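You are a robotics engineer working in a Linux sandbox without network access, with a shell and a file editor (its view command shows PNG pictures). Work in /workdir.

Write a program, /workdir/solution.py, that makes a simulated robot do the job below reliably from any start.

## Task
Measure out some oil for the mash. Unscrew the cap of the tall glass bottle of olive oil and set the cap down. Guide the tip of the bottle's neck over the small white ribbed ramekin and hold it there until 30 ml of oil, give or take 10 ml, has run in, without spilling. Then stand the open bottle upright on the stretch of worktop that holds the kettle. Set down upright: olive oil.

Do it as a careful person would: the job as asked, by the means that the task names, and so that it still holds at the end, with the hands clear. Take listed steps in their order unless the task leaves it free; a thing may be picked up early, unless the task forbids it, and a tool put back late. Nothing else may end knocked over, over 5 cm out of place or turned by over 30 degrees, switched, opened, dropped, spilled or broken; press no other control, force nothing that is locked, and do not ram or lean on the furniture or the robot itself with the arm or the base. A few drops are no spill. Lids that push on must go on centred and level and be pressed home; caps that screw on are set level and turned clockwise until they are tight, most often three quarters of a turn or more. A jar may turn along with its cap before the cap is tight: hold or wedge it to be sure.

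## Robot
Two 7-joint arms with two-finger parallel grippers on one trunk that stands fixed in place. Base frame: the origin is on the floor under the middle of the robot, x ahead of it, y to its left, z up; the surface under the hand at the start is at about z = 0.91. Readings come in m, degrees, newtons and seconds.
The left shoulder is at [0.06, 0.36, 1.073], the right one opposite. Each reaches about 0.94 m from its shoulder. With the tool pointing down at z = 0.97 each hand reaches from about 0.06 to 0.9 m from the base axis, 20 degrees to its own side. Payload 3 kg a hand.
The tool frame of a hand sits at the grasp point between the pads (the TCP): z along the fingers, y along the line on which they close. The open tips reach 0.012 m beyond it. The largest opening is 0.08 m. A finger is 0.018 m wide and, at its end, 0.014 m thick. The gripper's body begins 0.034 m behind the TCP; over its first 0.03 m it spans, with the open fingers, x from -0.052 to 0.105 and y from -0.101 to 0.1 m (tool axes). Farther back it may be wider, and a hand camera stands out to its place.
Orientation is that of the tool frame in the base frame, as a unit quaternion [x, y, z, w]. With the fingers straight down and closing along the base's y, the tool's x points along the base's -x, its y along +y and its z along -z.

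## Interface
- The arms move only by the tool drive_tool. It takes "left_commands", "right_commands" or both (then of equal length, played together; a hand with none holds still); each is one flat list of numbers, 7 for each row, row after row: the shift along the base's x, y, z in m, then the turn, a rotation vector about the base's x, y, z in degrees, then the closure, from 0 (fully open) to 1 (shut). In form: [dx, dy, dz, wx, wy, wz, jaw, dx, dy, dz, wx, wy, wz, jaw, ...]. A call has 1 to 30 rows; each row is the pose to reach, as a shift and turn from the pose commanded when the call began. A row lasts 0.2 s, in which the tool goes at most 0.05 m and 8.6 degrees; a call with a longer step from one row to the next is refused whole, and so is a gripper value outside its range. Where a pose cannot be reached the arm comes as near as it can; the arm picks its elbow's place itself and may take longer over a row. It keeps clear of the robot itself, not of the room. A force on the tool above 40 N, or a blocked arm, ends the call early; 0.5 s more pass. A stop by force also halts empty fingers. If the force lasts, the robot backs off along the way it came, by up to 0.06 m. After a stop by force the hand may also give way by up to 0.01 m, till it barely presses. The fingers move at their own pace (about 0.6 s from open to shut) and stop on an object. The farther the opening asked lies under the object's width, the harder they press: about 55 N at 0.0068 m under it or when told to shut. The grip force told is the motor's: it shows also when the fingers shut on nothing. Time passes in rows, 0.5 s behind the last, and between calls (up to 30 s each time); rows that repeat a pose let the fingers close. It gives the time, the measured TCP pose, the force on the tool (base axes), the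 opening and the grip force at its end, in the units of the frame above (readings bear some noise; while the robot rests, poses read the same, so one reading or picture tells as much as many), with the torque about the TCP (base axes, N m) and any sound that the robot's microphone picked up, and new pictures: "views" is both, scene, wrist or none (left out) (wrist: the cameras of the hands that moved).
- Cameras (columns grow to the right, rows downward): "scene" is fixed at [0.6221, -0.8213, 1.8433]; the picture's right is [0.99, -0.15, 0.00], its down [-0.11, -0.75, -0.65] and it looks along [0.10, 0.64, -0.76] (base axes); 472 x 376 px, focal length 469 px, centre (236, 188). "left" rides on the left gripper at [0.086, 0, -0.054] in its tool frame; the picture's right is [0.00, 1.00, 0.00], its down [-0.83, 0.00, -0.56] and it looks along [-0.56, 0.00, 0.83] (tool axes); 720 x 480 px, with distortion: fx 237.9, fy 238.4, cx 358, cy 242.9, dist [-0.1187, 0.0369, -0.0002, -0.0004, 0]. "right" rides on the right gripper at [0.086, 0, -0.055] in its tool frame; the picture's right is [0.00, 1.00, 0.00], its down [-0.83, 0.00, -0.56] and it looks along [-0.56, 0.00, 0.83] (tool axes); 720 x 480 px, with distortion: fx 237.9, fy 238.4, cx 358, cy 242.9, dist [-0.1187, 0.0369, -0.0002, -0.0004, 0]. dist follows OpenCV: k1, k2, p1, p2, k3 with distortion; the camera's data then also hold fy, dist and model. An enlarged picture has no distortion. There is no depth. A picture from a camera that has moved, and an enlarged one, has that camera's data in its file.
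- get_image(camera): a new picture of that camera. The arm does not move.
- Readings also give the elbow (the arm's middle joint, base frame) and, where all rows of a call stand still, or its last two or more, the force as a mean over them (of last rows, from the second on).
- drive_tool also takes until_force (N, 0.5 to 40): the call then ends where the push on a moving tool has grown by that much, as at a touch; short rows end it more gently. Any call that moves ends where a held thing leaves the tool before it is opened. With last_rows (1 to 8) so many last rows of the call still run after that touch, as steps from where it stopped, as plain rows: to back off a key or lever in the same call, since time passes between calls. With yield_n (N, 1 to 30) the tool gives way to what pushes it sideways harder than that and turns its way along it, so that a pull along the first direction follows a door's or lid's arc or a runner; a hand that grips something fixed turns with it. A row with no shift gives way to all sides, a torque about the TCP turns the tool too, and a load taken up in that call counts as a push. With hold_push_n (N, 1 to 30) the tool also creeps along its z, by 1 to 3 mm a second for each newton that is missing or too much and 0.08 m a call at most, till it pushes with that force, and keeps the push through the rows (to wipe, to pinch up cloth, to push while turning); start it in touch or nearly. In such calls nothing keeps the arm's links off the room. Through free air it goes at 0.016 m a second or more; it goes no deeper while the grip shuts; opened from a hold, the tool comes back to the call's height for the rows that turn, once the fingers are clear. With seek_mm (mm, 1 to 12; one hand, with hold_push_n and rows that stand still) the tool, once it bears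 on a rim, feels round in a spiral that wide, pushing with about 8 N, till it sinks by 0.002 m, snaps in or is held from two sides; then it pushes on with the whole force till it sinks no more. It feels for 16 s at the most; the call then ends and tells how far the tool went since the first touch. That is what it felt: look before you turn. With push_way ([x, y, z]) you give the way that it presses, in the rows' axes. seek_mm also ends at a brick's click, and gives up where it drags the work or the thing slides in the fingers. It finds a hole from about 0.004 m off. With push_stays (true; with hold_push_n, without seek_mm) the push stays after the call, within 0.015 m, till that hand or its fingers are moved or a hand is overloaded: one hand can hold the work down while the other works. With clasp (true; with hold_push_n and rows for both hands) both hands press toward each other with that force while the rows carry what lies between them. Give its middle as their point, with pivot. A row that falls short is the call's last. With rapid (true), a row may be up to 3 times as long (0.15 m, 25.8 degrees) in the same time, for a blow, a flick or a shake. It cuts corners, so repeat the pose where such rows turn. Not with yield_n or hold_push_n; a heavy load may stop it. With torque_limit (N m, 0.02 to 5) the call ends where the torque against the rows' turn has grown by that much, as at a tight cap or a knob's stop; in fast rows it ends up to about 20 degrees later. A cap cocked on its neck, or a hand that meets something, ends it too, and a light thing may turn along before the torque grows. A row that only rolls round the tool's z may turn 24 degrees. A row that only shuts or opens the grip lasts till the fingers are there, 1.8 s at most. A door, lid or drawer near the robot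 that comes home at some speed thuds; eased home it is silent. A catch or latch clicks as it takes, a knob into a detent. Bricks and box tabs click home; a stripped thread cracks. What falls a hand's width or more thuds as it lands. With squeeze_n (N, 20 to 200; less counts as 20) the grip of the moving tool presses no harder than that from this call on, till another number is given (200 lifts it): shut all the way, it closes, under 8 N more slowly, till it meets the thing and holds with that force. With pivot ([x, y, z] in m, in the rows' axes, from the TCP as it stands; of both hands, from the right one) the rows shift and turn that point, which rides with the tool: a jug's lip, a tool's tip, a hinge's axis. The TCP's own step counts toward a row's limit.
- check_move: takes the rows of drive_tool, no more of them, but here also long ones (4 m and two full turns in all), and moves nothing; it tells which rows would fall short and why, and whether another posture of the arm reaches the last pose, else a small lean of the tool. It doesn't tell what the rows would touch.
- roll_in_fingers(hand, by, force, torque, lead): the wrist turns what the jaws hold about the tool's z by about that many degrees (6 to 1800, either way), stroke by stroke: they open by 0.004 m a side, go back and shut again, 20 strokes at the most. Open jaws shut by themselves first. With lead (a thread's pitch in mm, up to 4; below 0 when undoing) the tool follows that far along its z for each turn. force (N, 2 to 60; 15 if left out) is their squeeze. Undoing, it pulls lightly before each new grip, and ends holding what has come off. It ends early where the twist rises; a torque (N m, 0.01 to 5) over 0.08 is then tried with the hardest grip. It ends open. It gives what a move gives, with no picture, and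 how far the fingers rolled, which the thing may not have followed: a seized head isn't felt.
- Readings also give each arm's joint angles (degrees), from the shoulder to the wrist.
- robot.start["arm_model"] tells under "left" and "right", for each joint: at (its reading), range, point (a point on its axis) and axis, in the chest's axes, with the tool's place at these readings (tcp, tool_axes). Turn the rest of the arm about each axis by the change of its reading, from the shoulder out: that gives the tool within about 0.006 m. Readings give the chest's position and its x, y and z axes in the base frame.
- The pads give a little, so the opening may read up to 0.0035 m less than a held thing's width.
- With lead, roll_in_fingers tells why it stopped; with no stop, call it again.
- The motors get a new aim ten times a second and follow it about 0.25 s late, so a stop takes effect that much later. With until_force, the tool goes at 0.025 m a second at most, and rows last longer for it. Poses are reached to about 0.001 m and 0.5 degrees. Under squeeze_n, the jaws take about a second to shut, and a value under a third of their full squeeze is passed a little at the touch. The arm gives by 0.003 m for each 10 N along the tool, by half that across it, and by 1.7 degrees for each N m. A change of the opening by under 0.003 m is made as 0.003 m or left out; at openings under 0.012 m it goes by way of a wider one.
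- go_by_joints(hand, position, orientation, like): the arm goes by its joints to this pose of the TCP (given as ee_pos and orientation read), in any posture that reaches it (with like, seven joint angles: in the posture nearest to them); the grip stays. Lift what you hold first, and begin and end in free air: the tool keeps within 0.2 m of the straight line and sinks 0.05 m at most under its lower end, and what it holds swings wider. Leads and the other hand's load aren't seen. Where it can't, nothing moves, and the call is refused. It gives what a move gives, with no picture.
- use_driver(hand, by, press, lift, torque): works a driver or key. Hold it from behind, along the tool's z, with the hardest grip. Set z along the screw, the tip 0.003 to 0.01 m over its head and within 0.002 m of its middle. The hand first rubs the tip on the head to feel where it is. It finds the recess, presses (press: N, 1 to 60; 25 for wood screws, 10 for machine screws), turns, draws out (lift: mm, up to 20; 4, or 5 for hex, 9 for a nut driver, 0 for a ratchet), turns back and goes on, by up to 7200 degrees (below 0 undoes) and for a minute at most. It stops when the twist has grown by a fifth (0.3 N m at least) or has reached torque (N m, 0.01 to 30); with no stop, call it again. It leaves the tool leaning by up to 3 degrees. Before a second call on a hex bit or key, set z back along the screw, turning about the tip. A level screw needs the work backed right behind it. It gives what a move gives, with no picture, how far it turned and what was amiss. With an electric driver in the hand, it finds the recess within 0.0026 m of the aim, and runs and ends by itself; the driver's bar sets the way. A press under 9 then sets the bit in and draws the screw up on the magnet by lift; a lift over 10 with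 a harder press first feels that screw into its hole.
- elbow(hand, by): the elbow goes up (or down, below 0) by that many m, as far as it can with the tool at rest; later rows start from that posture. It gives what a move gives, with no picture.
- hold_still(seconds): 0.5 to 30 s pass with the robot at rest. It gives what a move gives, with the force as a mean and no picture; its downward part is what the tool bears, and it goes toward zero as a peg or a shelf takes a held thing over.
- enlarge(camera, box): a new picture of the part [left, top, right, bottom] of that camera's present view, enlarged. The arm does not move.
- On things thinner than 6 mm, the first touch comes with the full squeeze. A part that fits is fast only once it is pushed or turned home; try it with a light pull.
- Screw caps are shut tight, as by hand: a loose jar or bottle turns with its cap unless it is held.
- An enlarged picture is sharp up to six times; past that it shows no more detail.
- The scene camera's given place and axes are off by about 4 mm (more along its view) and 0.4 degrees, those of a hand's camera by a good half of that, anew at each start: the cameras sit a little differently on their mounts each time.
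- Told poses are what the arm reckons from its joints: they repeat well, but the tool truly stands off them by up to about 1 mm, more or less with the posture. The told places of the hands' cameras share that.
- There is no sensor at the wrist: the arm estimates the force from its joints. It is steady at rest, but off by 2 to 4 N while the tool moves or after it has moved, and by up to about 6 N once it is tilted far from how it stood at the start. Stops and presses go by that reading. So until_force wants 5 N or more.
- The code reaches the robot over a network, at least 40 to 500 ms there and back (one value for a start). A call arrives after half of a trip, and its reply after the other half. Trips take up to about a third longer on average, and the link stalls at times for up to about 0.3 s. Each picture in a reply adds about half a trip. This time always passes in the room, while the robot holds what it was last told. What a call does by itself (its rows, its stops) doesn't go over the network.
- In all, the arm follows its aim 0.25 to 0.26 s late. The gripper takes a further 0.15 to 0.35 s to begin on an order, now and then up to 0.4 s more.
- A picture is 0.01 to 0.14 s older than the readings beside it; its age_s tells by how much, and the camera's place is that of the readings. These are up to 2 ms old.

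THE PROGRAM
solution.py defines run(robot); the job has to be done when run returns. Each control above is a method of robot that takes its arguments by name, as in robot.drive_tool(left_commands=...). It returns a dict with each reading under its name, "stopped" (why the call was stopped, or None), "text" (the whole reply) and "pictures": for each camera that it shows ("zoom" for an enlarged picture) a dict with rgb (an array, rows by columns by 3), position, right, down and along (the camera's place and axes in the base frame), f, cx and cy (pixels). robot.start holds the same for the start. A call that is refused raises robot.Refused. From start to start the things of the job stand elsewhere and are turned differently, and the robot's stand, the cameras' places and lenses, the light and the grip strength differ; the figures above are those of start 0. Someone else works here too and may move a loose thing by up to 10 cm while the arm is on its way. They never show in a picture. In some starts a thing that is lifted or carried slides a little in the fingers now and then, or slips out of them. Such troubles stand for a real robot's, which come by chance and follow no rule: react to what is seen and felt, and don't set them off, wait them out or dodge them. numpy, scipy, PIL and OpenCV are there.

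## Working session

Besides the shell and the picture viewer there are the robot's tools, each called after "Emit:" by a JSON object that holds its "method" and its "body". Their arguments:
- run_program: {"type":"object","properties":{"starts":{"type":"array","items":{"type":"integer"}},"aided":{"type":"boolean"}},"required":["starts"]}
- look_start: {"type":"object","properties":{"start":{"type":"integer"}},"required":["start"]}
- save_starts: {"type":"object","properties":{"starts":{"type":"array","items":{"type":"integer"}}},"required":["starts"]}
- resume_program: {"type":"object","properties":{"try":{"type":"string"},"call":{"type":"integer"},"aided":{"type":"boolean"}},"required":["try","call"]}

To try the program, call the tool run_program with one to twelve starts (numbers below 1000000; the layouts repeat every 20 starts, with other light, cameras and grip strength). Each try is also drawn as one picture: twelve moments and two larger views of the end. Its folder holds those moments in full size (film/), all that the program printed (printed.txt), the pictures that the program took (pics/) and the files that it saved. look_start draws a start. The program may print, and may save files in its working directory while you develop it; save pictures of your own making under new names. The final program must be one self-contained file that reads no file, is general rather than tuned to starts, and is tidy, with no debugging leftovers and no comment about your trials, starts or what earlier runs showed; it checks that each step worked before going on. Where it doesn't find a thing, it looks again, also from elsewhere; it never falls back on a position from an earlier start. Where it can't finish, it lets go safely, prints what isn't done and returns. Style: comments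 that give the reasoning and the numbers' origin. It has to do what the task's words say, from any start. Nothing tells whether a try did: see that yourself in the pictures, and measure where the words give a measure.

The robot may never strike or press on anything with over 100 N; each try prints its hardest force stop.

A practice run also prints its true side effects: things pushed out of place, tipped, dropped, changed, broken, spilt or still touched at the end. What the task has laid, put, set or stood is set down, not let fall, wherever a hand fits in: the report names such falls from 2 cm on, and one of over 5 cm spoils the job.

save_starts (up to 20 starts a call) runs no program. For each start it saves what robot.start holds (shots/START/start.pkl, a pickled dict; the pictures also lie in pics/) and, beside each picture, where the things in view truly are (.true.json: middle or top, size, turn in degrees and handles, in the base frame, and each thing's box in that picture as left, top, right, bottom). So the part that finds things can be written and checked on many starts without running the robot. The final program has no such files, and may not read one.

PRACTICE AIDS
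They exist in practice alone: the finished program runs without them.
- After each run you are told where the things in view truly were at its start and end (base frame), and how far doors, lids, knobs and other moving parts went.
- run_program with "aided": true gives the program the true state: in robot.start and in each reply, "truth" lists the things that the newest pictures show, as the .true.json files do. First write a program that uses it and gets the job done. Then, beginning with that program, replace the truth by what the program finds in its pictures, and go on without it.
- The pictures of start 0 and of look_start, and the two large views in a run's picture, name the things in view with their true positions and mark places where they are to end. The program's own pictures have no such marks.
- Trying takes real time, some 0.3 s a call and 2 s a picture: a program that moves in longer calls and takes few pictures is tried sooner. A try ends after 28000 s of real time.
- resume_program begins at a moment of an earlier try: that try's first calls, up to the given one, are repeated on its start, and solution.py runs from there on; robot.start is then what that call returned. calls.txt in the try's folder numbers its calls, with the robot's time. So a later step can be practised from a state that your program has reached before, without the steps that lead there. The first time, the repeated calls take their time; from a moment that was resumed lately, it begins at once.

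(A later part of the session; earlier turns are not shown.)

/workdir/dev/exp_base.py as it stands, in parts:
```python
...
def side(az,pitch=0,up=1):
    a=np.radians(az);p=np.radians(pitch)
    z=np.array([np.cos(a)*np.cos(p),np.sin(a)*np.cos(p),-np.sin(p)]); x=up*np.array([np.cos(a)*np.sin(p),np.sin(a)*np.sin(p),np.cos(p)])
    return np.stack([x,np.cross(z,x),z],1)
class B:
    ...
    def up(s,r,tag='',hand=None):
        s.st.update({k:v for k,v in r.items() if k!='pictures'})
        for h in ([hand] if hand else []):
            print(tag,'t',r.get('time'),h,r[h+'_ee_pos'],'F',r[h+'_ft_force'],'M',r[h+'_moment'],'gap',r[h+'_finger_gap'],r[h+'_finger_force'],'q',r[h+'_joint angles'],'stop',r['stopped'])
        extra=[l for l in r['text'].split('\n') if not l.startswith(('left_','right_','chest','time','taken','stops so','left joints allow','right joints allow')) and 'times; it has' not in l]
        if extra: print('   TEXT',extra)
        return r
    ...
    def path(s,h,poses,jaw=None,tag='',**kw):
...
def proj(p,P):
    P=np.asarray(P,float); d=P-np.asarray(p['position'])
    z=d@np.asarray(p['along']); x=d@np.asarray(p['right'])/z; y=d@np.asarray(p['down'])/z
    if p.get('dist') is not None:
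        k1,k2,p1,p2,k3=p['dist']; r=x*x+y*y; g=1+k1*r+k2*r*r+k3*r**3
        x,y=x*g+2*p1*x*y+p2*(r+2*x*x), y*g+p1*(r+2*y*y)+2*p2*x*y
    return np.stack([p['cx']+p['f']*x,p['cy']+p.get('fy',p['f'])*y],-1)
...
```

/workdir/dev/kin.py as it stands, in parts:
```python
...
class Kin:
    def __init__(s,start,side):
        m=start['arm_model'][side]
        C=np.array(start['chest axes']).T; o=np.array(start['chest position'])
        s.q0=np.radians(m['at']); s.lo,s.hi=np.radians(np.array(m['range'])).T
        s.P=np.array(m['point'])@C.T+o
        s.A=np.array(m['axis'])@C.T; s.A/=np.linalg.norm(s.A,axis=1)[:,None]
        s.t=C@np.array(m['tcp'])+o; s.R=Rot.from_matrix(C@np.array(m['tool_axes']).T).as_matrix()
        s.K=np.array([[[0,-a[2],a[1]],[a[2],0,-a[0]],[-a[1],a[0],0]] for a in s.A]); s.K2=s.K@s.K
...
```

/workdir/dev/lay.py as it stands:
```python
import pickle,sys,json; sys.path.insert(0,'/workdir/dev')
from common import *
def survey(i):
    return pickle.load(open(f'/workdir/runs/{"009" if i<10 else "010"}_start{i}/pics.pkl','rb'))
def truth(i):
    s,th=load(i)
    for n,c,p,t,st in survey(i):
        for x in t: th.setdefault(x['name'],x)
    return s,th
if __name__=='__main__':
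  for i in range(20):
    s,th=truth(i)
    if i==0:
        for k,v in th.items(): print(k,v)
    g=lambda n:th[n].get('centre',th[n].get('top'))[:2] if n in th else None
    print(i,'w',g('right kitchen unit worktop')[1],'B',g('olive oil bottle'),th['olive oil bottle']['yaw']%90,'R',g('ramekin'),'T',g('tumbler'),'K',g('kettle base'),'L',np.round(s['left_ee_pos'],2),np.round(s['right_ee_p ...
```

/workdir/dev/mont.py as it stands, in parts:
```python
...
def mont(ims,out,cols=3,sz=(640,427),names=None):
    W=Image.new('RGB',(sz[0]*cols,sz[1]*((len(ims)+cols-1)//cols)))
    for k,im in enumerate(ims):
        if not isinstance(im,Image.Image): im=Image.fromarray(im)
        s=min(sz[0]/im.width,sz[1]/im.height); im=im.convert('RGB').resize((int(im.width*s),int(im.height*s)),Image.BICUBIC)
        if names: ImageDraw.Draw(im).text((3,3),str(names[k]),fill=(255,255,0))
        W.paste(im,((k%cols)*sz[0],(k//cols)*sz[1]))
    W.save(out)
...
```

View /workdir/dev/a.png

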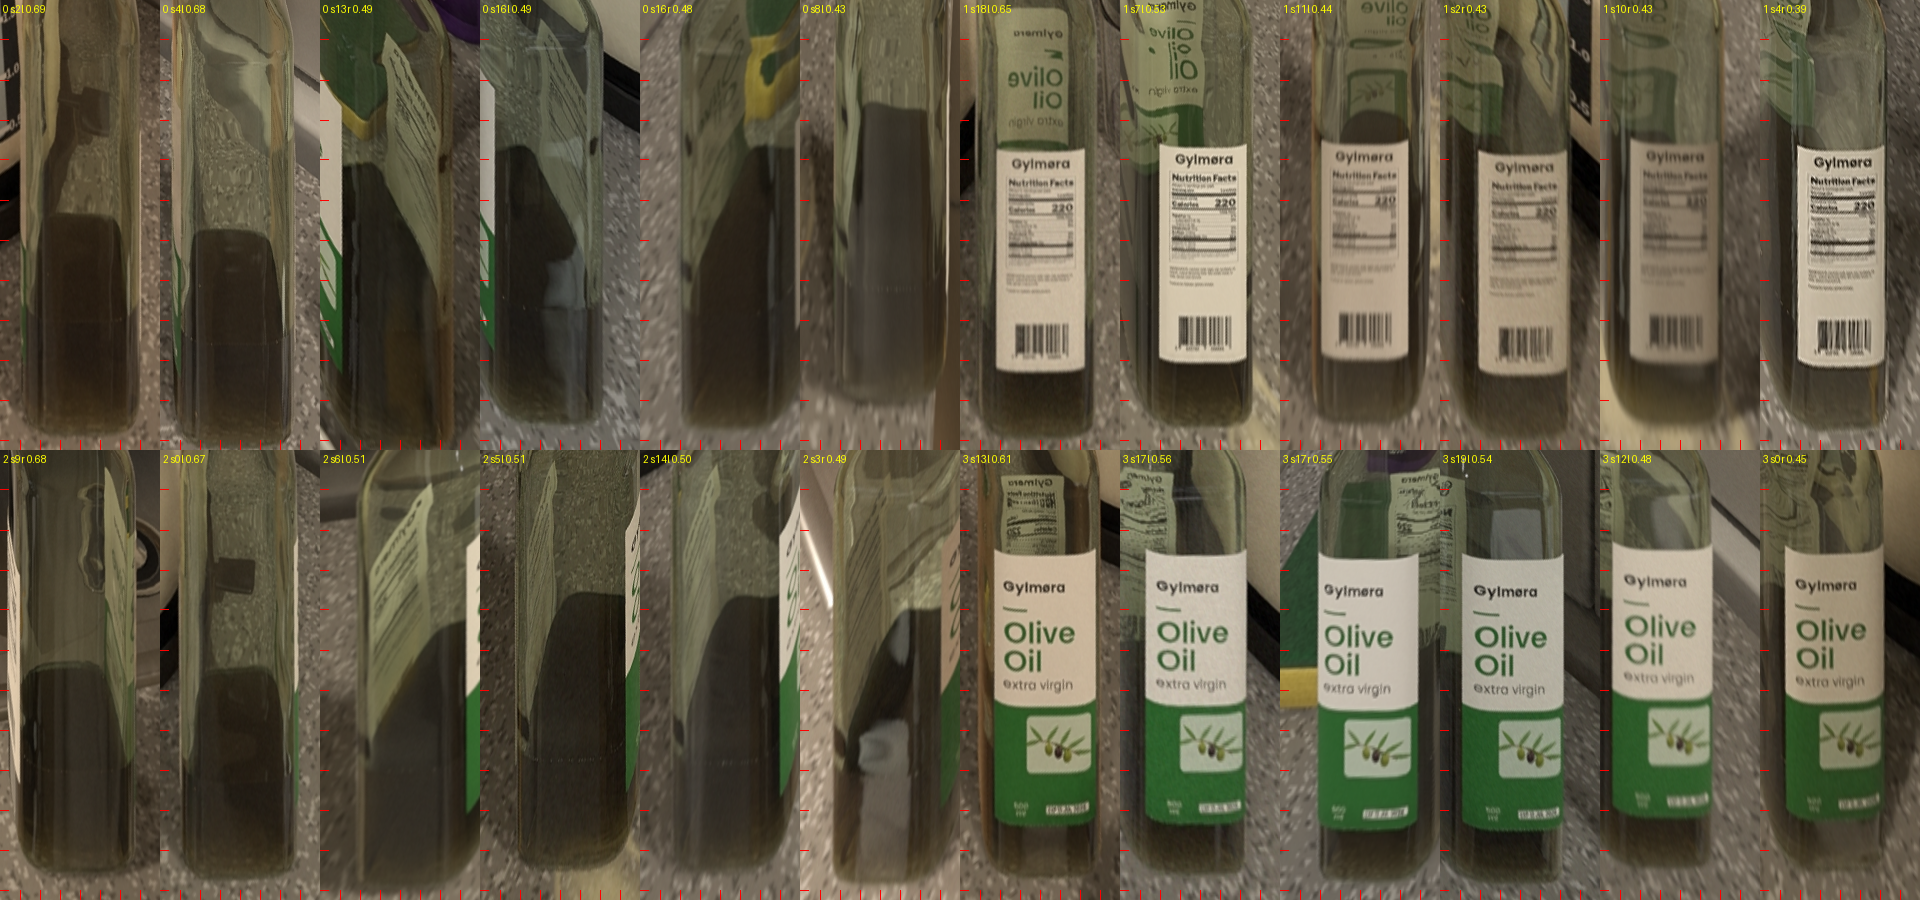

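```bash
cd /workdir
grep -n -i -B2 -A3 "roll" runs/002_start5/printed.txt runs/006_start5/printed.txt | cut -c1-420 | head -40; grep -n "joints" runs/002_start5/printed.txt | cut -c1-400; sed -n 1,60p dev/e1.py
```

```text
runs/002_start5/printed.txt-25-   TEXT ['taken']
runs/002_start5/printed.txt-26-   TEXT ['taken']
runs/002_start5/printed.txt:27:roll t 50.2 right [0.6417, -0.1341, 1.2025] F [0.1, 0.2, -1.5] M [-0.03, -0.14, -0.11] gap 0.0317 39.0 q [0.9, 12.4, 23.3, 84.4, -4.6, 83.8, -155.5] stop it has come off its thread and is still held
runs/002_start5/printed.txt:28:   TEXT ['fingers rolled: -360.0', 'strokes: 4', 'stopped: it has come off its thread and is still held']
runs/002_start5/printed.txt-29-time: 50.2
runs/002_start5/printed.txt-30-left_ee_pos: [0.6399, -0.1246, 1.0297]
runs/002_start5/printed.txt-31-left_orientation: [0.57, -0.42, 0.567, 0.421]
--
runs/002_start5/printed.txt-46-chest position: [-0.0002, -0.0001, 1.073]
runs/002_start5/printed.txt-47-chest axes: [[1.0, 0.0, 0.0], [0.0, 1.0, 0.0], [0.0, 0.0, 1.0]]
runs/002_start5/printed.txt:48:fingers rolled: -360.0
runs/002_start5/printed.txt-49-strokes: 4
runs/002_start5/printed.txt-50-stopped: it has come off its thread and is still held
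runs/002_start5/printed.txt-51-   TEXT ['taken']
--
runs/006_start5/printed.txt-1- t 17.0 right [0.6416, -0.1332, 1.1943] F [-1.0, 1.8, -0.4] M [-0.27, -0.17, 0.18] gap 0.0479 0.0 q [12.0, 11.9, 10.7, 85.2, -2.2, 83.1, 22.7] stop None
runs/006_start5/printed.txt:2:roll t 49.2 right [0.6419, -0.1335, 1.2023] F [-0.7, -0.5, -1.2] M [-0.02, -0.16, -0.02] gap 0.032 18.7 q [0.8, 12.7, 23.7, 83.9, -5.0, 84.2, -155.4] stop it has come off its thread and is still held
runs/006_start5/printed.txt:3:   TEXT ['fingers rolled: -360.0', 'strokes: 4', 'stopped: it has come off its thread and is still held']
runs/006_start5/printed.txt-4-LID ([0.641, -0.133, 1.199], 0, -75.0)
runs/006_start5/printed.txt-5-capup t 50.6 right [0.6419, -0.134, 1.2421] F [0.1, 0.3, -1.3] M [-0.21, -0.04, 0.08] gap 0.032 21.1 q [1.5, 14.3, 23.8, 75.9, -5.6, 90.8, -155.3] stop None
runs/006_start5/printed.txt-6- t 53.8 right [0.53, -0.31, 1.2398] F [-0.8, 0.4, -0.1] M [-0.05, -0.25, 0.03] gap 0.032 21.2 q [-9.7, -16.2, 13.5, 110.9, 3.7, 84.8, -87.4] stop None
3:   TEXT ["right joints allow a turn about the tool's z of: [90.0, -240.0]"]
7:joints t 6.0 left [0.599, 0.0095, 1.1299] F [1.6, 0.2, -0.8] M [-0.33, -0.2, -0.46] gap 0.0799 0.1 q [-54.1, 34.8, 87.1, 122.8, 103.6, 33.3, 31.3] stop None
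9:   TEXT ["left joints allow a turn about the tool's z of: [230.0, -100.0]"]
13:   TEXT ["left joints allow a turn about the tool's z of: [230.0, -110.0]"]
16:   TEXT ["left joints allow a turn about the tool's z of: [240.0, -110.0]"]
18:   TEXT ["left joints allow a turn about the tool's z of: [240.0, -110.0]"]
21:   TEXT ["right joints allow a turn about the tool's z of: [90.0, -230.0]"]
24:   TEXT ["right joints allow a turn about the tool's z of: [90.0, -230.0]"]
def run(robot):
    b=B(robot)
    print(robot.start['truth'])
    th=things(robot.start)
    bo=np.array(th['olive oil bottle']['centre']); az=-73
    DOWN=side(0,90,-1)
    try:
        b.move('right',[bo[0]-0.03,bo[1],1.33],DOWN,tag='over')
        p=b.look('right','over'); u,v=proj(p,bo); z=b.zoom('right',[u-80,v-80,u+80,v+80],'over z')
        print({k:(v if k!='rgb' else v.shape) for k,v in z.items()})
        R=side(az); g=np.array([bo[0],bo[1],1.03])-0.008*R[:,2]
        b.joints('left',g-0.14*R[:,2]+[0,0,0.1],R,[-17,55,66,98,108,25,15])
        b.move('left',g-0.14*R[:,2],R,tag='pre')
        p=b.look('left','pre'); b.look('scene','pre')
        b.move('left',g-0.06*R[:,2],R,tag='pre2')
        p=b.look('left','pre2')
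        b.move('left',g,R,v=0.015,tag='at')
        b.move('left',jaw=1,tag='grip')
        p=b.look('left','grip')
        b.move('right',[bo[0],bo[1],1.23],DOWN,tag='overcap')
        p=b.look('right','overcap')
        b.move('right',[bo[0],bo[1],1.194],DOWN,jaw=0.4,v=0.01,tag='atcap')
        p=b.look('right','atcap'); b.look('scene','atcap')
        for k in range(3):
            r=b.up(robot.roll_in_fingers(hand='right',by=-360,force=40,lead=-3),'roll','right'); print(r['text'])
            p=b.look('right','rolled'); print(things(robot.get_image(camera='scene')))
            if r['right_finger_force']>5: break
    finally:
        b.save()
```

```bash
mkdir -p /workdir/dev/src; cd /workdir/dev; cat > src/00_head.py <<'E'
"""Measure 30 ml of olive oil into the ramekin and stand the open bottle on the kettle's worktop.

One hand holds the square bottle by its flats.  The other unscrews the cap, sets it down and then
serves as the eye: it watches the oil's edge climb the ramekin's wall while the first hand rolls
its wrist.  Every move is first played through on a model of both arms and the kitchen.

Lengths are in metres in the base frame, angles in radians unless a name or comment says degrees.
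"""
from dataclasses import dataclass, replace

import cv2
import numpy as np
from scipy.optimize import least_squares
from scipy.spatial.transform import Rotation

rad = np.radians
UP = np.array([0.0, 0.0, 1.0])
OTHER = {"left": "right", "right": "left"}

# ---- Sizes of the things, as measured.  Heights are above the worktop. ----
TOP = 0.91                      # the worktop's height
BOTTLE_HALF = 0.031             # half the width across the flats
BOTTLE_HEIGHT = 0.288           # up to the mouth
CAP_RADIUS, CAP_TOP = 0.0165, 0.291
RAMEKIN_RADIUS, RAMEKIN_HEIGHT = 0.0445, 0.046
TUMBLER_RADIUS, TUMBLER_HEIGHT = 0.039, 0.092

# ---- How the bottle is held. ----
GRIP_HEIGHT = 0.12              # at its centre of mass, so that its weight twists the pads least
GRIP_SHORT = 0.008              # TCP this far before the axis: 11 mm stay between glass and palm
BACK_OFF = 0.07                 # from here the open finger tips are 35 mm clear of the glass
CARRY_LIFT = 0.035              # low, so that it lands on its foot if it slips
POUR_HEIGHT = 0.122             # the rolled hand reaches 0.101 m below the TCP


class Failed(Exception):
    """A step cannot be done; the text says why."""


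class Changed(Exception):
    """The scene is no longer what the plan assumed, so the step has to be planned anew."""
E
cat > src/10_geom.py <<'E'


# =================================================================================================
# Geometry
# =================================================================================================

def wrap(angle, period=2 * np.pi):
    return (angle + period / 2) % period - period / 2


def heading(azimuth):
    azimuth = np.asarray(azimuth, float)
    return np.stack([np.cos(azimuth), np.sin(azimuth), np.zeros_like(azimuth)], -1)


def at_height(xy, height):
    """Points that high above the worktop."""
    xy = np.asarray(xy, float)[..., :2]
    return np.concatenate([xy, np.broadcast_to(TOP + height, xy.shape[:-1])[..., None]], -1)


def tool_axes(azimuth, pitch=0.0, roll=0.0):
    """Tool axes (columns) for fingers that point to that azimuth and that far below level.

    Without roll the camera is on top.  The tool's x is then the axis of a held upright bottle, so
    the roll of a level hand is the bottle's tilt.
    """
    azimuth, pitch, roll = np.broadcast_arrays(azimuth, pitch, roll)
    cos, sin = np.cos(pitch)[..., None], np.sin(pitch)[..., None]
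    z = heading(azimuth) * cos - UP * sin
    top = heading(azimuth) * sin + UP * cos
    x = top * np.cos(roll)[..., None] + np.cross(z, top) * np.sin(roll)[..., None]
    return np.stack([x, np.cross(z, x), z], -1)


def turn_between(axes_from, axes_to):
    """Rotation vector, in the base frame, that takes one orientation to the other."""
    return Rotation.from_matrix(axes_to @ np.swapaxes(axes_from, -1, -2)).as_rotvec()


def straight(start, end, step=0.02, turn=rad(6)):
    """Poses (position, axes) along the straight way between two poses, without the first."""
    (p0, r0), (p1, r1) = start, end
    vector = turn_between(r0, r1)
    count = int(np.ceil(max(1, np.linalg.norm(p1 - p0, axis=-1).max() / step,
                            np.linalg.norm(vector, axis=-1).max() / turn)))
    return [(p0 + (p1 - p0) * k / count, Rotation.from_rotvec(vector * k / count).as_matrix() @ r0)
            for k in range(1, count + 1)]


def gap_between(balls, radii, other_balls, other_radii):
    """Least gap between two sets of balls; leading axes broadcast."""
    square = ((balls ** 2).sum(-1)[..., :, None] + (other_balls ** 2).sum(-1)[..., None, :]
              - 2 * balls @ np.swapaxes(other_balls, -1, -2))
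    return (np.sqrt(np.maximum(square, 0)) - radii[:, None] - other_radii).min((-1, -2))
E
cat > src/20_arm.py <<'E'


# =================================================================================================
# The arms: kinematics and a hull of balls
# =================================================================================================

# Balls (x, y, z, radius) in the tool frame: open fingers, palm, camera on its bracket, flange.
HAND_BALLS = np.array(
    [(0, y, z, r) for y in (-0.047, 0.047) for z, r in ((0.001, 0.011), (-0.022, 0.014))]
    + [(0, y, z, 0.026) for y in (-0.077, -0.04, 0, 0.04, 0.077) for z in (-0.058, -0.08)]
    + [(-0.028, 0, -0.062, 0.025), (0.05, 0, -0.085, 0.025), (0.088, 0, -0.066, 0.03)]
    + [(0, -0.06, -0.122, 0.03), (0, 0.06, -0.122, 0.03), (0, 0, -0.125, 0.047),
       (0, 0, -0.18, 0.05), (0, 0, -0.24, 0.05)])
# The bottle as balls (height, radius); the body's radius lies between its flats and its edges.
BOTTLE_BALLS = np.array([(h, 0.038) for h in (0.03, 0.065, 0.1, 0.135, 0.17, 0.2)]
                        + [(0.245, 0.018), (0.275, 0.018)])
HELD_BALLS = np.array([(h - GRIP_HEIGHT, 0, GRIP_SHORT, r) for h, r in BOTTLE_BALLS])
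# The forearm as balls (back from the wrist, out along joint 6, radius): it passes the wrist on one side.
FOREARM_BALLS = np.array([(0, 0, 0.055), (0, 0.075, 0.055), (0.07, 0.085, 0.04), (0.13, 0.075, 0.04),
                          (0.19, 0.035, 0.055), (0.24, 0, 0.06), (0.3, 0, 0.06)])
CAMERA_PLACE = np.array([0.086, 0.0, -0.054])
CAMERA_AXIS = np.array([-0.56, 0.0, 0.83])


def place(balls, position, axes):
    """Centres in the base frame of balls that ride with the tool."""
    return position[..., None, :] + balls[:, :3] @ np.swapaxes(axes, -1, -2)


class Arm:
    """One arm, from robot.start["arm_model"].  All methods work on many postures at once."""

    RADII = np.concatenate([HAND_BALLS[:, 3], FOREARM_BALLS[:, 2], np.full(10, 0.063)])
    HAND = slice(0, 17)             # balls ahead of the flange ...
    FAR_FROM_HAND = slice(-14, None)  # ... and those of the same arm that they can run into

    def __init__(self, start, hand):
        model = start["arm_model"][hand]
        chest, origin = np.array(start["chest axes"]).T, np.array(start["chest position"])
        self.zero = rad(model["at"])
        self.low, self.high = rad(model["range"]).T
        # The controller swings the elbow about near a joint's end and near the stretched elbow,
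        # and beyond 140 degrees of joint 6 the hand folds against the forearm.
        self.low[3], self.high[5] = rad(15), rad(150)
        self.points = np.array(model["point"]) @ chest.T + origin
        self.axes = np.array(model["axis"]) @ chest.T
        self.axes /= np.linalg.norm(self.axes, axis=1, keepdims=True)
        self.tcp = chest @ model["tcp"] + origin
        self.tool = Rotation.from_matrix(chest @ np.array(model["tool_axes"]).T).as_matrix()
        self.skew = np.cross(np.eye(3), self.axes[:, None])

    def chain(self, q):
        """TCP, tool axes, and a point on and the direction of each joint's axis."""
        angle = (q - self.zero)[..., None, None]
        turns = np.eye(3) + np.sin(angle) * self.skew + (1 - np.cos(angle)) * (self.skew @ self.skew)
        turn, shift = np.broadcast_to(np.eye(3), q.shape[:-1] + (3, 3)), 0.0
        points, axes = [], []
        for j in range(7):
            points.append(turn @ self.points[j] + shift)
            axes.append(turn @ self.axes[j])
            turn = turn @ turns[..., j, :, :]
            shift = points[-1] - turn @ self.points[j]
        return turn @ self.tcp + shift, turn @ self.tool, np.stack(points, -2), np.stack(axes, -2)

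    def pose(self, q):
        return self.chain(q)[:2]

    def balls(self, q):
        tcp, tool, points, axes = self.chain(q)
        shoulder, upper, elbow, wrist = (points[..., [j], :] for j in (1, 2, 3, 4))
        forearm = axes[..., [4], :]
        forearm = forearm * np.sign(((wrist - elbow) * forearm).sum(-1, keepdims=True))
        sides = np.array([[-1.0], [1.0]])
        return np.concatenate([
            place(HAND_BALLS, tcp, tool),
            wrist - FOREARM_BALLS[:, [0]] * forearm + FOREARM_BALLS[:, [1]] * axes[..., [5], :],
            elbow + 0.05 * sides * axes[..., [3], :],
            shoulder + (upper - shoulder) * np.array([[0.85], [0.6], [0.35]]),
            shoulder + 0.07 * sides * axes[..., [1], :],
            shoulder - UP * np.array([[0.1], [0.18], [0.26]])], -2)

    def room_in_joints(self, q):
        return np.minimum(q - self.low, self.high - q).min(-1)

    def step(self, q, position, axes, damping):
        """The least joint motion towards a pose, which is how the controller moves, and the miss."""
        tcp, tool, points, joint_axes = self.chain(q)
        lever = 0.3   # metres that one radian counts for
        miss = np.concatenate([position - tcp, lever * turn_between(tool, axes)], -1)
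        columns = np.concatenate([np.cross(joint_axes, tcp[..., None, :] - points), lever * joint_axes], -1)
        normal = np.swapaxes(columns, -1, -2) @ columns + damping * np.eye(6)
        change = (columns @ np.linalg.solve(normal, miss[..., None]))[..., 0]
        change *= np.minimum(1, 0.4 / (np.abs(change).max(-1, keepdims=True) + 1e-9))
        return change, np.linalg.norm(miss, axis=-1)

    def solve(self, position, axes, seeds):
        """Postures at the poses, one from each seed, and which of them got there."""
        q, edge = seeds, rad(12)
        for _ in range(40):
            change, miss = self.step(q, position, axes, 3e-4)
            q = np.clip(q + change, self.low + edge, self.high - edge)
        return q, miss < 3e-4

    def follow(self, q, poses):
        """Postures along tool poses as drive_tool will take them, and which can keep to the way."""
        trail, good = [], np.ones(q.shape[:-1], bool)
        for position, axes in poses:
            before = q
            for _ in range(2):
                change, miss = self.step(q, position, axes, 1e-5)
                q = q + change
            # A joint that runs three times as fast as the tool turns marks a singular posture.
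            good &= (miss < 0.004) & (np.abs(q - before).max(-1) < rad(18))
            trail.append(q)
        return np.array(trail), good
E
cat > src/30_world.py <<'E'


# =================================================================================================
# The kitchen
# =================================================================================================

# Fixed furniture as boxes (x0, y0, z0, x1, y1, z1).  x and y count from the front right corner of
# the kettle's worktop, z from its surface.
FURNITURE = np.array([
    (0.0, 0.0, -1.0, 1.0, 2.0, 0.0),            # worktop
    (-0.04, -0.7, -1.0, 1.0, 2.0, -0.05),       # door knobs under it, fridge beside it
    (0.596, -1.0, -1.0, 1.0, 2.0, 2.0),         # back wall
    (-1.0, -1.0, -1.0, 1.0, -0.65, 2.0),        # side wall
    (0.28, 0.0, 0.555, 1.0, 2.0, 2.0),          # wall cupboard
    (0.23, 0.0, 0.62, 1.0, 2.0, 0.72),          # its knobs
    (0.08, -0.7, -1.0, 1.0, -0.11, 0.215),      # microwave
    (0.33, 0.68, 0.0, 1.0, 0.92, 0.37),         # tap
    (0.1, 1.15, 0.0, 1.0, 2.0, 0.35),           # kitchenware beyond the sink
    (0.35, 0.41, 0.0, 0.45, 0.485, 0.033),      # sponge
    (0.465, 0.405, 0.0, 0.55, 0.49, 0.227),     # dish soap
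])
STRETCH = np.array([0.596, 0.515])              # the kettle's worktop, from that corner to the sink
# The kettle, from the middle of its base: handle, spout and the switch lever that must stay untouched.
KETTLE_RADIUS, KETTLE_HEIGHT = 0.09, 0.24
KETTLE_PARTS = np.array([(-0.02, -0.145, 0.0, 0.02, 0.0, 0.23), (-0.025, 0.0, 0.15, 0.025, 0.1, 0.225),
                         (-0.125, -0.08, 0.0, -0.07, -0.03, 0.055)])
TRUNK = np.array([(-0.3, -0.5, 0.0, 0.2, 0.5, 0.76)])   # in the base frame


@dataclass(frozen=True)
class World:
    """Where things stand (x, y), or None for what is in a hand or not there."""
    corner: np.ndarray
    kettle: np.ndarray
    tumbler: np.ndarray = None
    ramekin: np.ndarray = None
    bottle: np.ndarray = None
    yaw: float = 0.0                # of the normal of the bottle's front label
    cap: np.ndarray = None          # once it lies on the worktop

    def boxes(self):
        return np.concatenate([FURNITURE + np.tile(at_height(self.corner, 0), 2),
                               KETTLE_PARTS + np.tile(at_height(self.kettle, 0), 2), TRUNK])

    def posts(self):
        """Upright cylinders on the worktop: (x, y, radius, height)."""
        things = [(self.kettle, KETTLE_RADIUS, KETTLE_HEIGHT), (self.cap, CAP_RADIUS, 0.02),
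                  (self.tumbler, TUMBLER_RADIUS, TUMBLER_HEIGHT),
                  (self.ramekin, RAMEKIN_RADIUS, RAMEKIN_HEIGHT),
                  (self.bottle, 0.04, 0.225), (self.bottle, CAP_RADIUS, CAP_TOP)]
        return np.array([(*xy, radius, height) for xy, radius, height in things if xy is not None])

    def distance(self, points, worktop=True):
        """From each point to the nearest surface; below zero inside a thing."""
        x, y, z = np.moveaxis(points, -1, 0).astype(np.float32)
        least = np.full(x.shape, 1.0, np.float32)

        def outside(*beyond):
            apart = np.sqrt(sum(np.maximum(b, 0) ** 2 for b in beyond))
            return apart + np.minimum(np.maximum.reduce(beyond), 0)

        for x0, y0, z0, x1, y1, z1 in self.boxes()[0 if worktop else 1:].tolist():
            least = np.minimum(least, outside(np.maximum(x0 - x, x - x1), np.maximum(y0 - y, y - y1),
                                              np.maximum(z0 - z, z - z1)))
        for px, py, radius, height in self.posts().tolist():
            least = np.minimum(least, outside(np.hypot(x - px, y - py) - radius, z - TOP - height))
        return least

    def gap(self, balls, radii, worktop=True):
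        return (self.distance(balls, worktop) - radii).min(-1)

    def inside_stretch(self, xy):
        """How far a place lies inside the borders of the kettle's worktop."""
        return np.minimum(xy - self.corner, self.corner + STRETCH - xy).min(-1)
E
cat > build.sh <<'E'
#!/bin/sh
cd /workdir; cat dev/src/*.py > dev/sol.py
E
chmod +x build.sh; ./build.sh; cd /workdir; cat > /tmp/t.py <<'E'
import sys,time; sys.path.insert(0,'dev')
from lay import *; import sol; from sol import *; from kin import Kin, side
s,th=truth(5); a=Arm(s,'left'); k=Kin(s,'left')
q=np.random.uniform(a.low,a.high,(500,7))
for x,y in zip(a.chain(q),k.fk(q)): print(np.abs(x-y).max())
print(np.abs(tool_axes(.3,.2)-side(np.degrees(.3),np.degrees(.2))).max(), a.balls(q).shape, a.RADII.shape, a.balls(q[0]).shape)
w=World(np.array([.49,-.357]),np.array([.898,-.172]))
t=time.time(); b=a.balls(q); t1=time.time(); w.gap(b,a.RADII); t2=time.time(); qq,ok=a.solve(np.array([.6,0,1.03]),tool_axes(0.),q); print(t1-t,t2-t1,time.time()-t2,ok.mean())
E
python /tmp/t.py
```

```text
0.0
0.0
0.0
0.0
1.1102230246251565e-16 (500, 39, 3) (39,) (39, 3)
0.0015230178833007812 0.002407550811767578 0.06809473037719727 0.228
```

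```bash
cd /workdir; cat > dev/study.py <<'E'
import sys,time; sys.path.insert(0,'/workdir/dev')
from lay import *; from sol import *
np.set_printoptions(suppress=True,precision=3,linewidth=200)
rng=np.random.default_rng(0)
S,_=truth(0); ARMS={h:Arm(S,h) for h in OTHER}
def known(i):
    s,th=truth(i); yw=th['right kitchen unit worktop']['top'][1]; g=lambda n:np.array(th[n]['centre'][:2])
    return World(np.array([.49,yw-.258]),np.array([.898,yw-.073]),g('tumbler') if 'tumbler' in th else np.array([.65,yw-.2]),g('ramekin'),g('olive oil bottle'),rad(th['olive oil bottle']['yaw']-90))
def random_world(seed):
    r=np.random.default_rng(seed); yw=r.choice([-.099,-.149,-.199])
    while 1:
        k=np.array([.898,yw-.073]); t=np.array([r.uniform(.53,.75),yw-.2])
        b=np.array([r.uniform(.52,.81),yw+r.uniform(-.15,.24)]); m=np.array([r.uniform(.53,.78),yw+r.uniform(-.08,.23)])
        w=World(np.array([.49,yw-.258]),k,t)
        if .11<np.linalg.norm(b-m)<.32 and w.distance(at_height(b,.05),False)>.055 and w.distance(at_height(m,.03),False)>.06:
            return replace(w,ramekin=m,bottle=b,yaw=r.uniform(0,6.28))
def room(arm,q,w,other=None,held=False):
    b=arm.balls(q)
    g=np.minimum(w.gap(b,arm.RADII),(arm.room_in_joints(q)-rad(6))*.02/rad(8))
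    g=np.minimum(g,gap_between(b[...,arm.HAND,:],arm.RADII[arm.HAND],b[...,arm.FAR_FROM_HAND,:],arm.RADII[arm.FAR_FROM_HAND]))
    if other is not None: g=np.minimum(g,gap_between(b,arm.RADII,other,arm.RADII)-.01)
    if held:
        h=place(HELD_BALLS,*arm.pose(q))
        g=np.minimum(g,w.gap(h,HELD_BALLS[:,3],False))
        g=np.minimum(g,gap_between(h,HELD_BALLS[:,3],b[...,22:,:],arm.RADII[22:]))
    return g
def grasps(hand,w):
    arm=ARMS[hand]; az=np.repeat(w.yaw+np.arange(4)*np.pi/2,100); R=tool_axes(az); p=at_height(w.bottle,GRIP_HEIGHT)-GRIP_SHORT*R[...,2]
    q,ok=arm.solve(p,R,rng.uniform(arm.low,arm.high,(len(az),7))); q,p,R,az=q[ok],p[ok],R[ok],az[ok]
    if not len(q): return q,az,az
    w0=replace(w,bottle=None)
    tr,ok=arm.follow(q,straight((p,R),(p-BACK_OFF*R[...,2],R)))
    g=np.minimum(room(arm,q,w0,held=True),room(arm,tr,w0).min(0)); g[~ok]=-1
    k=[]
    for i in np.argsort(-g):
        if g[i]>.008 and all(np.abs(q[i]-q[j]).max()>rad(20) for j in k): k.append(i)
    return q[k],az[k],g[k]
def pour_pose(ram,az,roll):
    R=tool_axes(az,0,roll); p=ram-(R@[BOTTLE_HEIGHT-GRIP_HEIGHT+.008,0,GRIP_SHORT])[...,:2]
    return at_height(p,POUR_HEIGHT+np.maximum(0,np.cos(roll))*.04),R
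def pours(hand,q0,w,detour=False):
    arm=ARMS[hand]; w=replace(w,bottle=None)
    az,sg=[a.ravel() for a in np.meshgrid(rad(np.arange(0,360,15)),[-1,1])]
    def sweep(az,sg):
        stand=pour_pose(w.ramekin,az,sg*rad(60))[0]; stand[...,2]=TOP+GRIP_HEIGHT+CARRY_LIFT
        return [(stand,tool_axes(az,0,sg*rad(t))) for t in range(0,60,10)]+[pour_pose(w.ramekin,az,sg*rad(t)) for t in range(60,111,10)]
    g=np.min([np.minimum(w.gap(place(HAND_BALLS,*P),HAND_BALLS[:,3]),w.gap(place(HELD_BALLS,*P),HELD_BALLS[:,3],False)) for P in sweep(az,sg)],0)
    az,sg=az[g>.008],sg[g>.008]
    i,j=[a.ravel() for a in np.meshgrid(np.arange(len(q0)),np.arange(len(az)))]
    q,az,sg=q0[i],az[j],sg[j]
    if not len(q): return -1,None
    p,R=arm.pose(q); k=np.linalg.norm(turn_between(R,tool_axes(az)),axis=-1)<rad(130); q,az,sg,p,R=q[k],az[k],sg[k],p[k],R[k]
    if not len(q): return -1,None
    sw=sweep(az,sg); up=(p+UP*CARRY_LIFT,R); best=(-1,None)
    for off in ([0,.08,-.08,.15,-.15] if detour else [0]):
        d=sw[0][0]-up[0]; n=np.cross(UP,d); n/=np.linalg.norm(n,axis=-1,keepdims=True)
        mid=(up[0]+d/2+n*off,Rotation.from_rotvec(turn_between(R,sw[0][1])/2).as_matrix()@R)
        tr,ok=arm.follow(q,straight((p,R),up)+straight(up,mid,.03,rad(8))+straight(mid,sw[0],.03,rad(8))+sw)
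        g=room(arm,tr,w,held=True).min(0); g[~ok]=-1; b=g.argmax()
        if g[b]>best[0]: best=g[b],(int(np.degrees(wrap(az[b]))),sg[b],off,np.degrees(tr[-1,b]).round(),(g>.012).sum())
    return best
def unscrews(hand,qh,w):
    arm=ARMS[OTHER[hand]]; w0=replace(w,bottle=None)
    p=at_height(w.bottle,.284); R=tool_axes(0.,np.pi/2,np.pi)
    q,ok=arm.solve(p,R,rng.uniform(arm.low,arm.high,(60,7))); q=q[ok]
    if not len(q) or not len(qh): return -1
    q=np.repeat(q[None],5,0); q[:,:,6]=rad(np.linspace(-150,30,5))[:,None]
    g=room(arm,q,w0).min(0); q=q[:,g>0]; g=g[g>0]
    if not len(g): return -1
    o=gap_between(arm.balls(q)[:,:,None],arm.RADII,ARMS[hand].balls(qh),arm.RADII).min(0)-.01
    return np.minimum(o,g[:,None]).max()
if __name__=='__main__':
  for n,w in [(i,known(i)) for i in range(20)]+[(100+i,random_world(i)) for i in range(20)]:
    t=time.time(); print(n,w.bottle,round(np.degrees(w.yaw)%90),w.ramekin)
    for h in OTHER:
        q,az,g=grasps(h,w)
        for a in np.unique(az):
            k=az==a; pr=pours(h,q[k],w,True)
            print('   ',h,int(np.degrees(wrap(a))),'n',k.sum(),'g %.3f'%g[k].max(),'uns %.3f'%unscrews(h,q[k],w),'pour %.3f'%pr[0],pr[1] if pr[0]>.005 else '')
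E
time python dev/study.py > /tmp/o.txt; head -130 /tmp/o.txt | sed 's/np.float64//g; s/np.int64//g; s/array//g'
```

```text
0 [ 0.734 -0.205] 42 [0.737 0.039]
1 [ 0.605 -0.04 ] 18 [ 0.696 -0.24 ]
2 [ 0.738 -0.226] 42 [ 0.581 -0.098]
3 [0.579 0.043] 38 [ 0.754 -0.005]
4 [ 0.721 -0.234] 44 [ 0.602 -0.127]
5 [ 0.642 -0.133] 17 [0.765 0.094]
6 [ 0.668 -0.253] 82 [0.566 0.074]
7 [ 0.664 -0.147] 60 [ 0.532 -0.103]
8 [ 0.503 -0.121] 5 [0.69  0.055]
9 [0.632 0.14 ] 78 [ 0.527 -0.144]
10 [ 0.617 -0.077] 72 [0.673 0.059]
11 [ 0.59  -0.092] 23 [ 0.736 -0.029]
12 [ 0.657 -0.22 ] 70 [ 0.628 -0.032]
13 [ 0.768 -0.089] 65 [ 0.658 -0.119]
14 [ 0.66  -0.126] 16 [ 0.674 -0.263]
15 [ 0.632 -0.059] 86 [0.758 0.042]
16 [ 0.75  -0.087] 89 [ 0.61  -0.106]
17 [ 0.807 -0.098] 88 [ 0.713 -0.216]
18 [ 0.722 -0.193] 47 [0.652 0.066]
19 [ 0.646 -0.335] 63 [ 0.645 -0.088]
100 [ 0.732 -0.137] 1 [ 0.764 -0.026]
101 [0.562 0.071] 28 [ 0.608 -0.098]
102 [ 0.536 -0.242] 54 [ 0.694 -0.105]
103 [ 0.752 -0.122] 82 [ 0.554 -0.145]
104 [ 0.645 -0.041] 79 [ 0.776 -0.164]
105 [ 0.669 -0.238] 57 [ 0.543 -0.16 ]
106 [ 0.627 -0.153] 63 [ 0.777 -0.033]
107 [ 0.758 -0.038] 10 [ 0.647 -0.185]
108 [ 0.612 -0.041] 68 [ 0.747 -0.158]
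109 [0.522 0.025] 24 [0.776 0.014]
110 [ 0.764 -0.183] 32 [ 0.769 -0.023]
111 [0.558 0.121] 4 [ 0.685 -0.065]
112 [ 0.551 -0.198] 78 [ 0.634 -0.088]
113 [ 0.544 -0.178] 6 [ 0.734 -0.152]
114 [ 0.728 -0.067] 23 [0.673 0.052]
115 [ 0.62  -0.332] 79 [ 0.673 -0.234]
116 [ 0.547 -0.163] 45 [ 0.685 -0.222]
117 [ 0.697 -0.062] 37 [ 0.534 -0.2  ]
118 [ 0.601 -0.317] 52 [ 0.772 -0.104]
119 [ 0.599 -0.276] 11 [ 0.608 -0.006]
real	0m6.284s
user	0m5.668s
sys	0m0.324s
```

```bash
cd /workdir; sed -i 's/0.2, 0.5, 0.76)/0.2, 0.5, 0.7)/' dev/src/30_world.py; dev/build.sh; time python dev/study.py > /tmp/o.txt; head -120 /tmp/o.txt | sed 's/np.float64//g; s/np.int64//g; s/array//g' | cut -c1-170
```

```text
0 [ 0.734 -0.205] 42 [0.737 0.039]
    right -47 n 10 g 0.023 uns -1.000 pour -1.000 
1 [ 0.605 -0.04 ] 18 [ 0.696 -0.24 ]
    left -72 n 8 g 0.042 uns 0.032 pour -1.000 
    left 18 n 9 g 0.042 uns 0.032 pour -1.000 
    right -72 n 10 g 0.042 uns 0.031 pour -1.000 
2 [ 0.738 -0.226] 42 [ 0.581 -0.098]
    right -48 n 8 g 0.024 uns -1.000 pour -1.000 
3 [0.579 0.043] 38 [ 0.754 -0.005]
    left -52 n 8 g 0.036 uns 0.031 pour -1.000 
    left 38 n 7 g 0.042 uns 0.031 pour -1.000 
    right -52 n 10 g 0.042 uns 0.032 pour -1.000 
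4 [ 0.721 -0.234] 44 [ 0.602 -0.127]
    right -45 n 9 g 0.010 uns -1.000 pour -1.000 
5 [ 0.642 -0.133] 17 [0.765 0.094]
    left -73 n 6 g 0.042 uns 0.032 pour -1.000 
    left 16 n 10 g 0.030 uns 0.032 pour -1.000 
    right -73 n 7 g 0.042 uns -1.000 pour -1.000 
6 [ 0.668 -0.253] 82 [0.566 0.074]
    left -8 n 7 g 0.012 uns 0.032 pour -1.000 
    right -8 n 6 g 0.012 uns -1.000 pour -1.000 
7 [ 0.664 -0.147] 60 [ 0.532 -0.103]
    left -120 n 8 g 0.028 uns 0.032 pour -1.000 
    right -29 n 10 g 0.021 uns -1.000 pour -1.000 
8 [ 0.503 -0.121] 5 [0.69  0.055]
    left 4 n 8 g 0.042 uns 0.032 pour -1.000 
    left -85 n 9 g 0.042 uns 0.031 pour -1.000 
    right 4 n 4 g 0.021 uns 0.032 pour -1.000 
    right -85 n 7 g 0.042 uns 0.032 pour -1.000 
9 [0.632 0.14 ] 78 [ 0.527 -0.144]
    left 77 n 7 g 0.024 uns -1.000 pour -1.000 
    left -102 n 7 g 0.042 uns -1.000 pour -1.000 
    right -11 n 9 g 0.042 uns 0.032 pour -1.000 
    right 77 n 8 g 0.024 uns 0.032 pour -1.000 
10 [ 0.617 -0.077] 72 [0.673 0.059]
    left -108 n 8 g 0.021 uns 0.032 pour -1.000 
    left -18 n 6 g 0.039 uns 0.031 pour -1.000 
    right -18 n 10 g 0.042 uns 0.032 pour -1.000 
11 [ 0.59  -0.092] 23 [ 0.736 -0.029]
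    left -67 n 7 g 0.042 uns 0.032 pour -1.000 
    left 22 n 12 g 0.042 uns 0.032 pour -1.000 
    right -67 n 8 g 0.042 uns 0.031 pour -1.000 
12 [ 0.657 -0.22 ] 70 [ 0.628 -0.032]
13 [ 0.768 -0.089] 65 [ 0.658 -0.119]
    right -24 n 7 g 0.029 uns -1.000 pour -1.000 
14 [ 0.66  -0.126] 16 [ 0.674 -0.263]
    left -74 n 5 g 0.042 uns 0.032 pour -1.000 
    left 15 n 9 g 0.042 uns 0.031 pour -1.000 
    right -74 n 6 g 0.042 uns -1.000 pour -1.000 
15 [ 0.632 -0.059] 86 [0.758 0.042]
    left -4 n 4 g 0.042 uns 0.032 pour -1.000 
    left -94 n 8 g 0.042 uns 0.032 pour -1.000 
    right -4 n 9 g 0.042 uns 0.032 pour -1.000 
16 [ 0.75  -0.087] 89 [ 0.61  -0.106]
    left -90 n 6 g 0.014 uns -1.000 pour -1.000 
    left 0 n 7 g 0.021 uns -1.000 pour -1.000 
    right 0 n 8 g 0.021 uns -1.000 pour -1.000 
17 [ 0.807 -0.098] 88 [ 0.713 -0.216]
    left -2 n 8 g 0.023 uns -1.000 pour -1.000 
    right -2 n 6 g 0.023 uns -1.000 pour -1.000 
18 [ 0.722 -0.193] 47 [0.652 0.066]
    right -43 n 9 g 0.040 uns -1.000 pour -1.000 
19 [ 0.646 -0.335] 63 [ 0.645 -0.088]
100 [ 0.732 -0.137] 1 [ 0.764 -0.026]
    left 0 n 7 g 0.033 uns -1.000 pour -1.000 
    left -89 n 8 g 0.021 uns -1.000 pour -1.000 
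    right 0 n 4 g 0.026 uns -1.000 pour -1.000 
101 [0.562 0.071] 28 [ 0.608 -0.098]
    left -62 n 12 g 0.042 uns 0.032 pour -1.000 
    left 27 n 10 g 0.042 uns 0.032 pour -1.000 
    right -62 n 8 g 0.042 uns 0.031 pour -1.000 
    right 117 n 9 g 0.021 uns 0.032 pour -1.000 
102 [ 0.536 -0.242] 54 [ 0.694 -0.105]
    left -126 n 6 g 0.024 uns 0.032 pour -1.000 
    left -36 n 4 g 0.023 uns 0.031 pour -1.000 
    right -126 n 2 g 0.017 uns -1.000 pour -1.000 
    right -36 n 15 g 0.039 uns -1.000 pour -1.000 
103 [ 0.752 -0.122] 82 [ 0.554 -0.145]
    left -7 n 6 g 0.024 uns -1.000 pour -1.000 
    right -7 n 4 g 0.024 uns -1.000 pour -1.000 
104 [ 0.645 -0.041] 79 [ 0.776 -0.164]
    left -11 n 5 g 0.042 uns 0.032 pour -1.000 
    left -101 n 9 g 0.042 uns 0.032 pour -1.000 
    right -11 n 9 g 0.042 uns 0.032 pour -1.000 
105 [ 0.669 -0.238] 57 [ 0.543 -0.16 ]
    right -33 n 10 g 0.021 uns -1.000 pour -1.000 
106 [ 0.627 -0.153] 63 [ 0.777 -0.033]
    left -117 n 8 g 0.032 uns 0.032 pour -1.000 
    left -27 n 2 g 0.018 uns 0.031 pour -1.000 
    right -27 n 9 g 0.042 uns -1.000 pour -1.000 
107 [ 0.758 -0.038] 10 [ 0.647 -0.185]
    left -79 n 6 g 0.036 uns -1.000 pour -1.000 
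    left 10 n 7 g 0.042 uns -1.000 pour -1.000 
    right 10 n 2 g 0.017 uns -1.000 pour -1.000 
108 [ 0.612 -0.041] 68 [ 0.747 -0.158]
    left -112 n 10 g 0.036 uns 0.032 pour -1.000 
    right -22 n 10 g 0.042 uns 0.032 pour -1.000 
    right 67 n 13 g 0.042 uns 0.032 pour -1.000 
109 [0.522 0.025] 24 [0.776 0.014]
    left -156 n 2 g 0.033 uns 0.032 pour -1.000 
    left -66 n 11 g 0.042 uns 0.031 pour -1.000 
    left 23 n 11 g 0.042 uns 0.032 pour -1.000 
    right 113 n 9 g 0.042 uns 0.031 pour -1.000 
    right -66 n 8 g 0.042 uns 0.031 pour -1.000 
    right 23 n 1 g 0.015 uns 0.031 pour -1.000 
110 [ 0.764 -0.183] 32 [ 0.769 -0.023]
    left -58 n 5 g 0.033 uns -1.000 pour -1.000 
    right -58 n 8 g 0.033 uns -1.000 pour -1.000 
    right 31 n 4 g 0.015 uns -1.000 pour -1.000 
111 [0.558 0.121] 4 [ 0.685 -0.065]
    left -85 n 12 g 0.042 uns 0.032 pour -1.000 
    left 4 n 13 g 0.042 uns 0.032 pour -1.000 
    left 94 n 6 g 0.025 uns 0.032 pour -1.000 
    right 4 n 10 g 0.042 uns 0.031 pour -1.000 
    right 94 n 9 g 0.025 uns 0.031 pour -1.000 
112 [ 0.551 -0.198] 78 [ 0.634 -0.088]
    left -101 n 9 g 0.023 uns 0.031 pour -1.000 
    left -11 n 10 g 0.042 uns 0.032 pour -1.000 
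    right -101 n 5 g 0.023 uns -1.000 pour -1.000 
    right -11 n 7 g 0.027 uns -1.000 pour -1.000 
real	0m10.438s
user	0m9.769s
sys	0m0.467s
```

```bash
cd /workdir; cat > /tmp/t.py <<'E'
import sys; sys.path.insert(0,'dev')
from lay import *; from mont import mont
ims=[]
for i in range(20):
    s,th=truth(i); yw=th['right kitchen unit worktop']['top'][1]
    p=[p for n,c,p,t,st in survey(i) if n=='top' and c=='right'][0]
    X,Y=np.meshgrid(np.arange(.86,.44,-.0015),np.arange(.3,-.3,-.0015)+yw,indexing='ij')
    uv=proj(p,np.stack([X,Y,0*X+1.002],-1)).astype(np.float32); im=cv2.remap(p['rgb'],uv[...,0],uv[...,1],cv2.INTER_LINEAR)
    for x in (.5,.6,.7,.8): cv2.line(im,(390,int((.86-x)/.0015)),(399,int((.86-x)/.0015)),(255,0,0))
    ims.append(im)
mont(ims,'dev/a.png',5,(400,280),list(range(20)))
E
python /tmp/t.py
```

```text
(no output)
```

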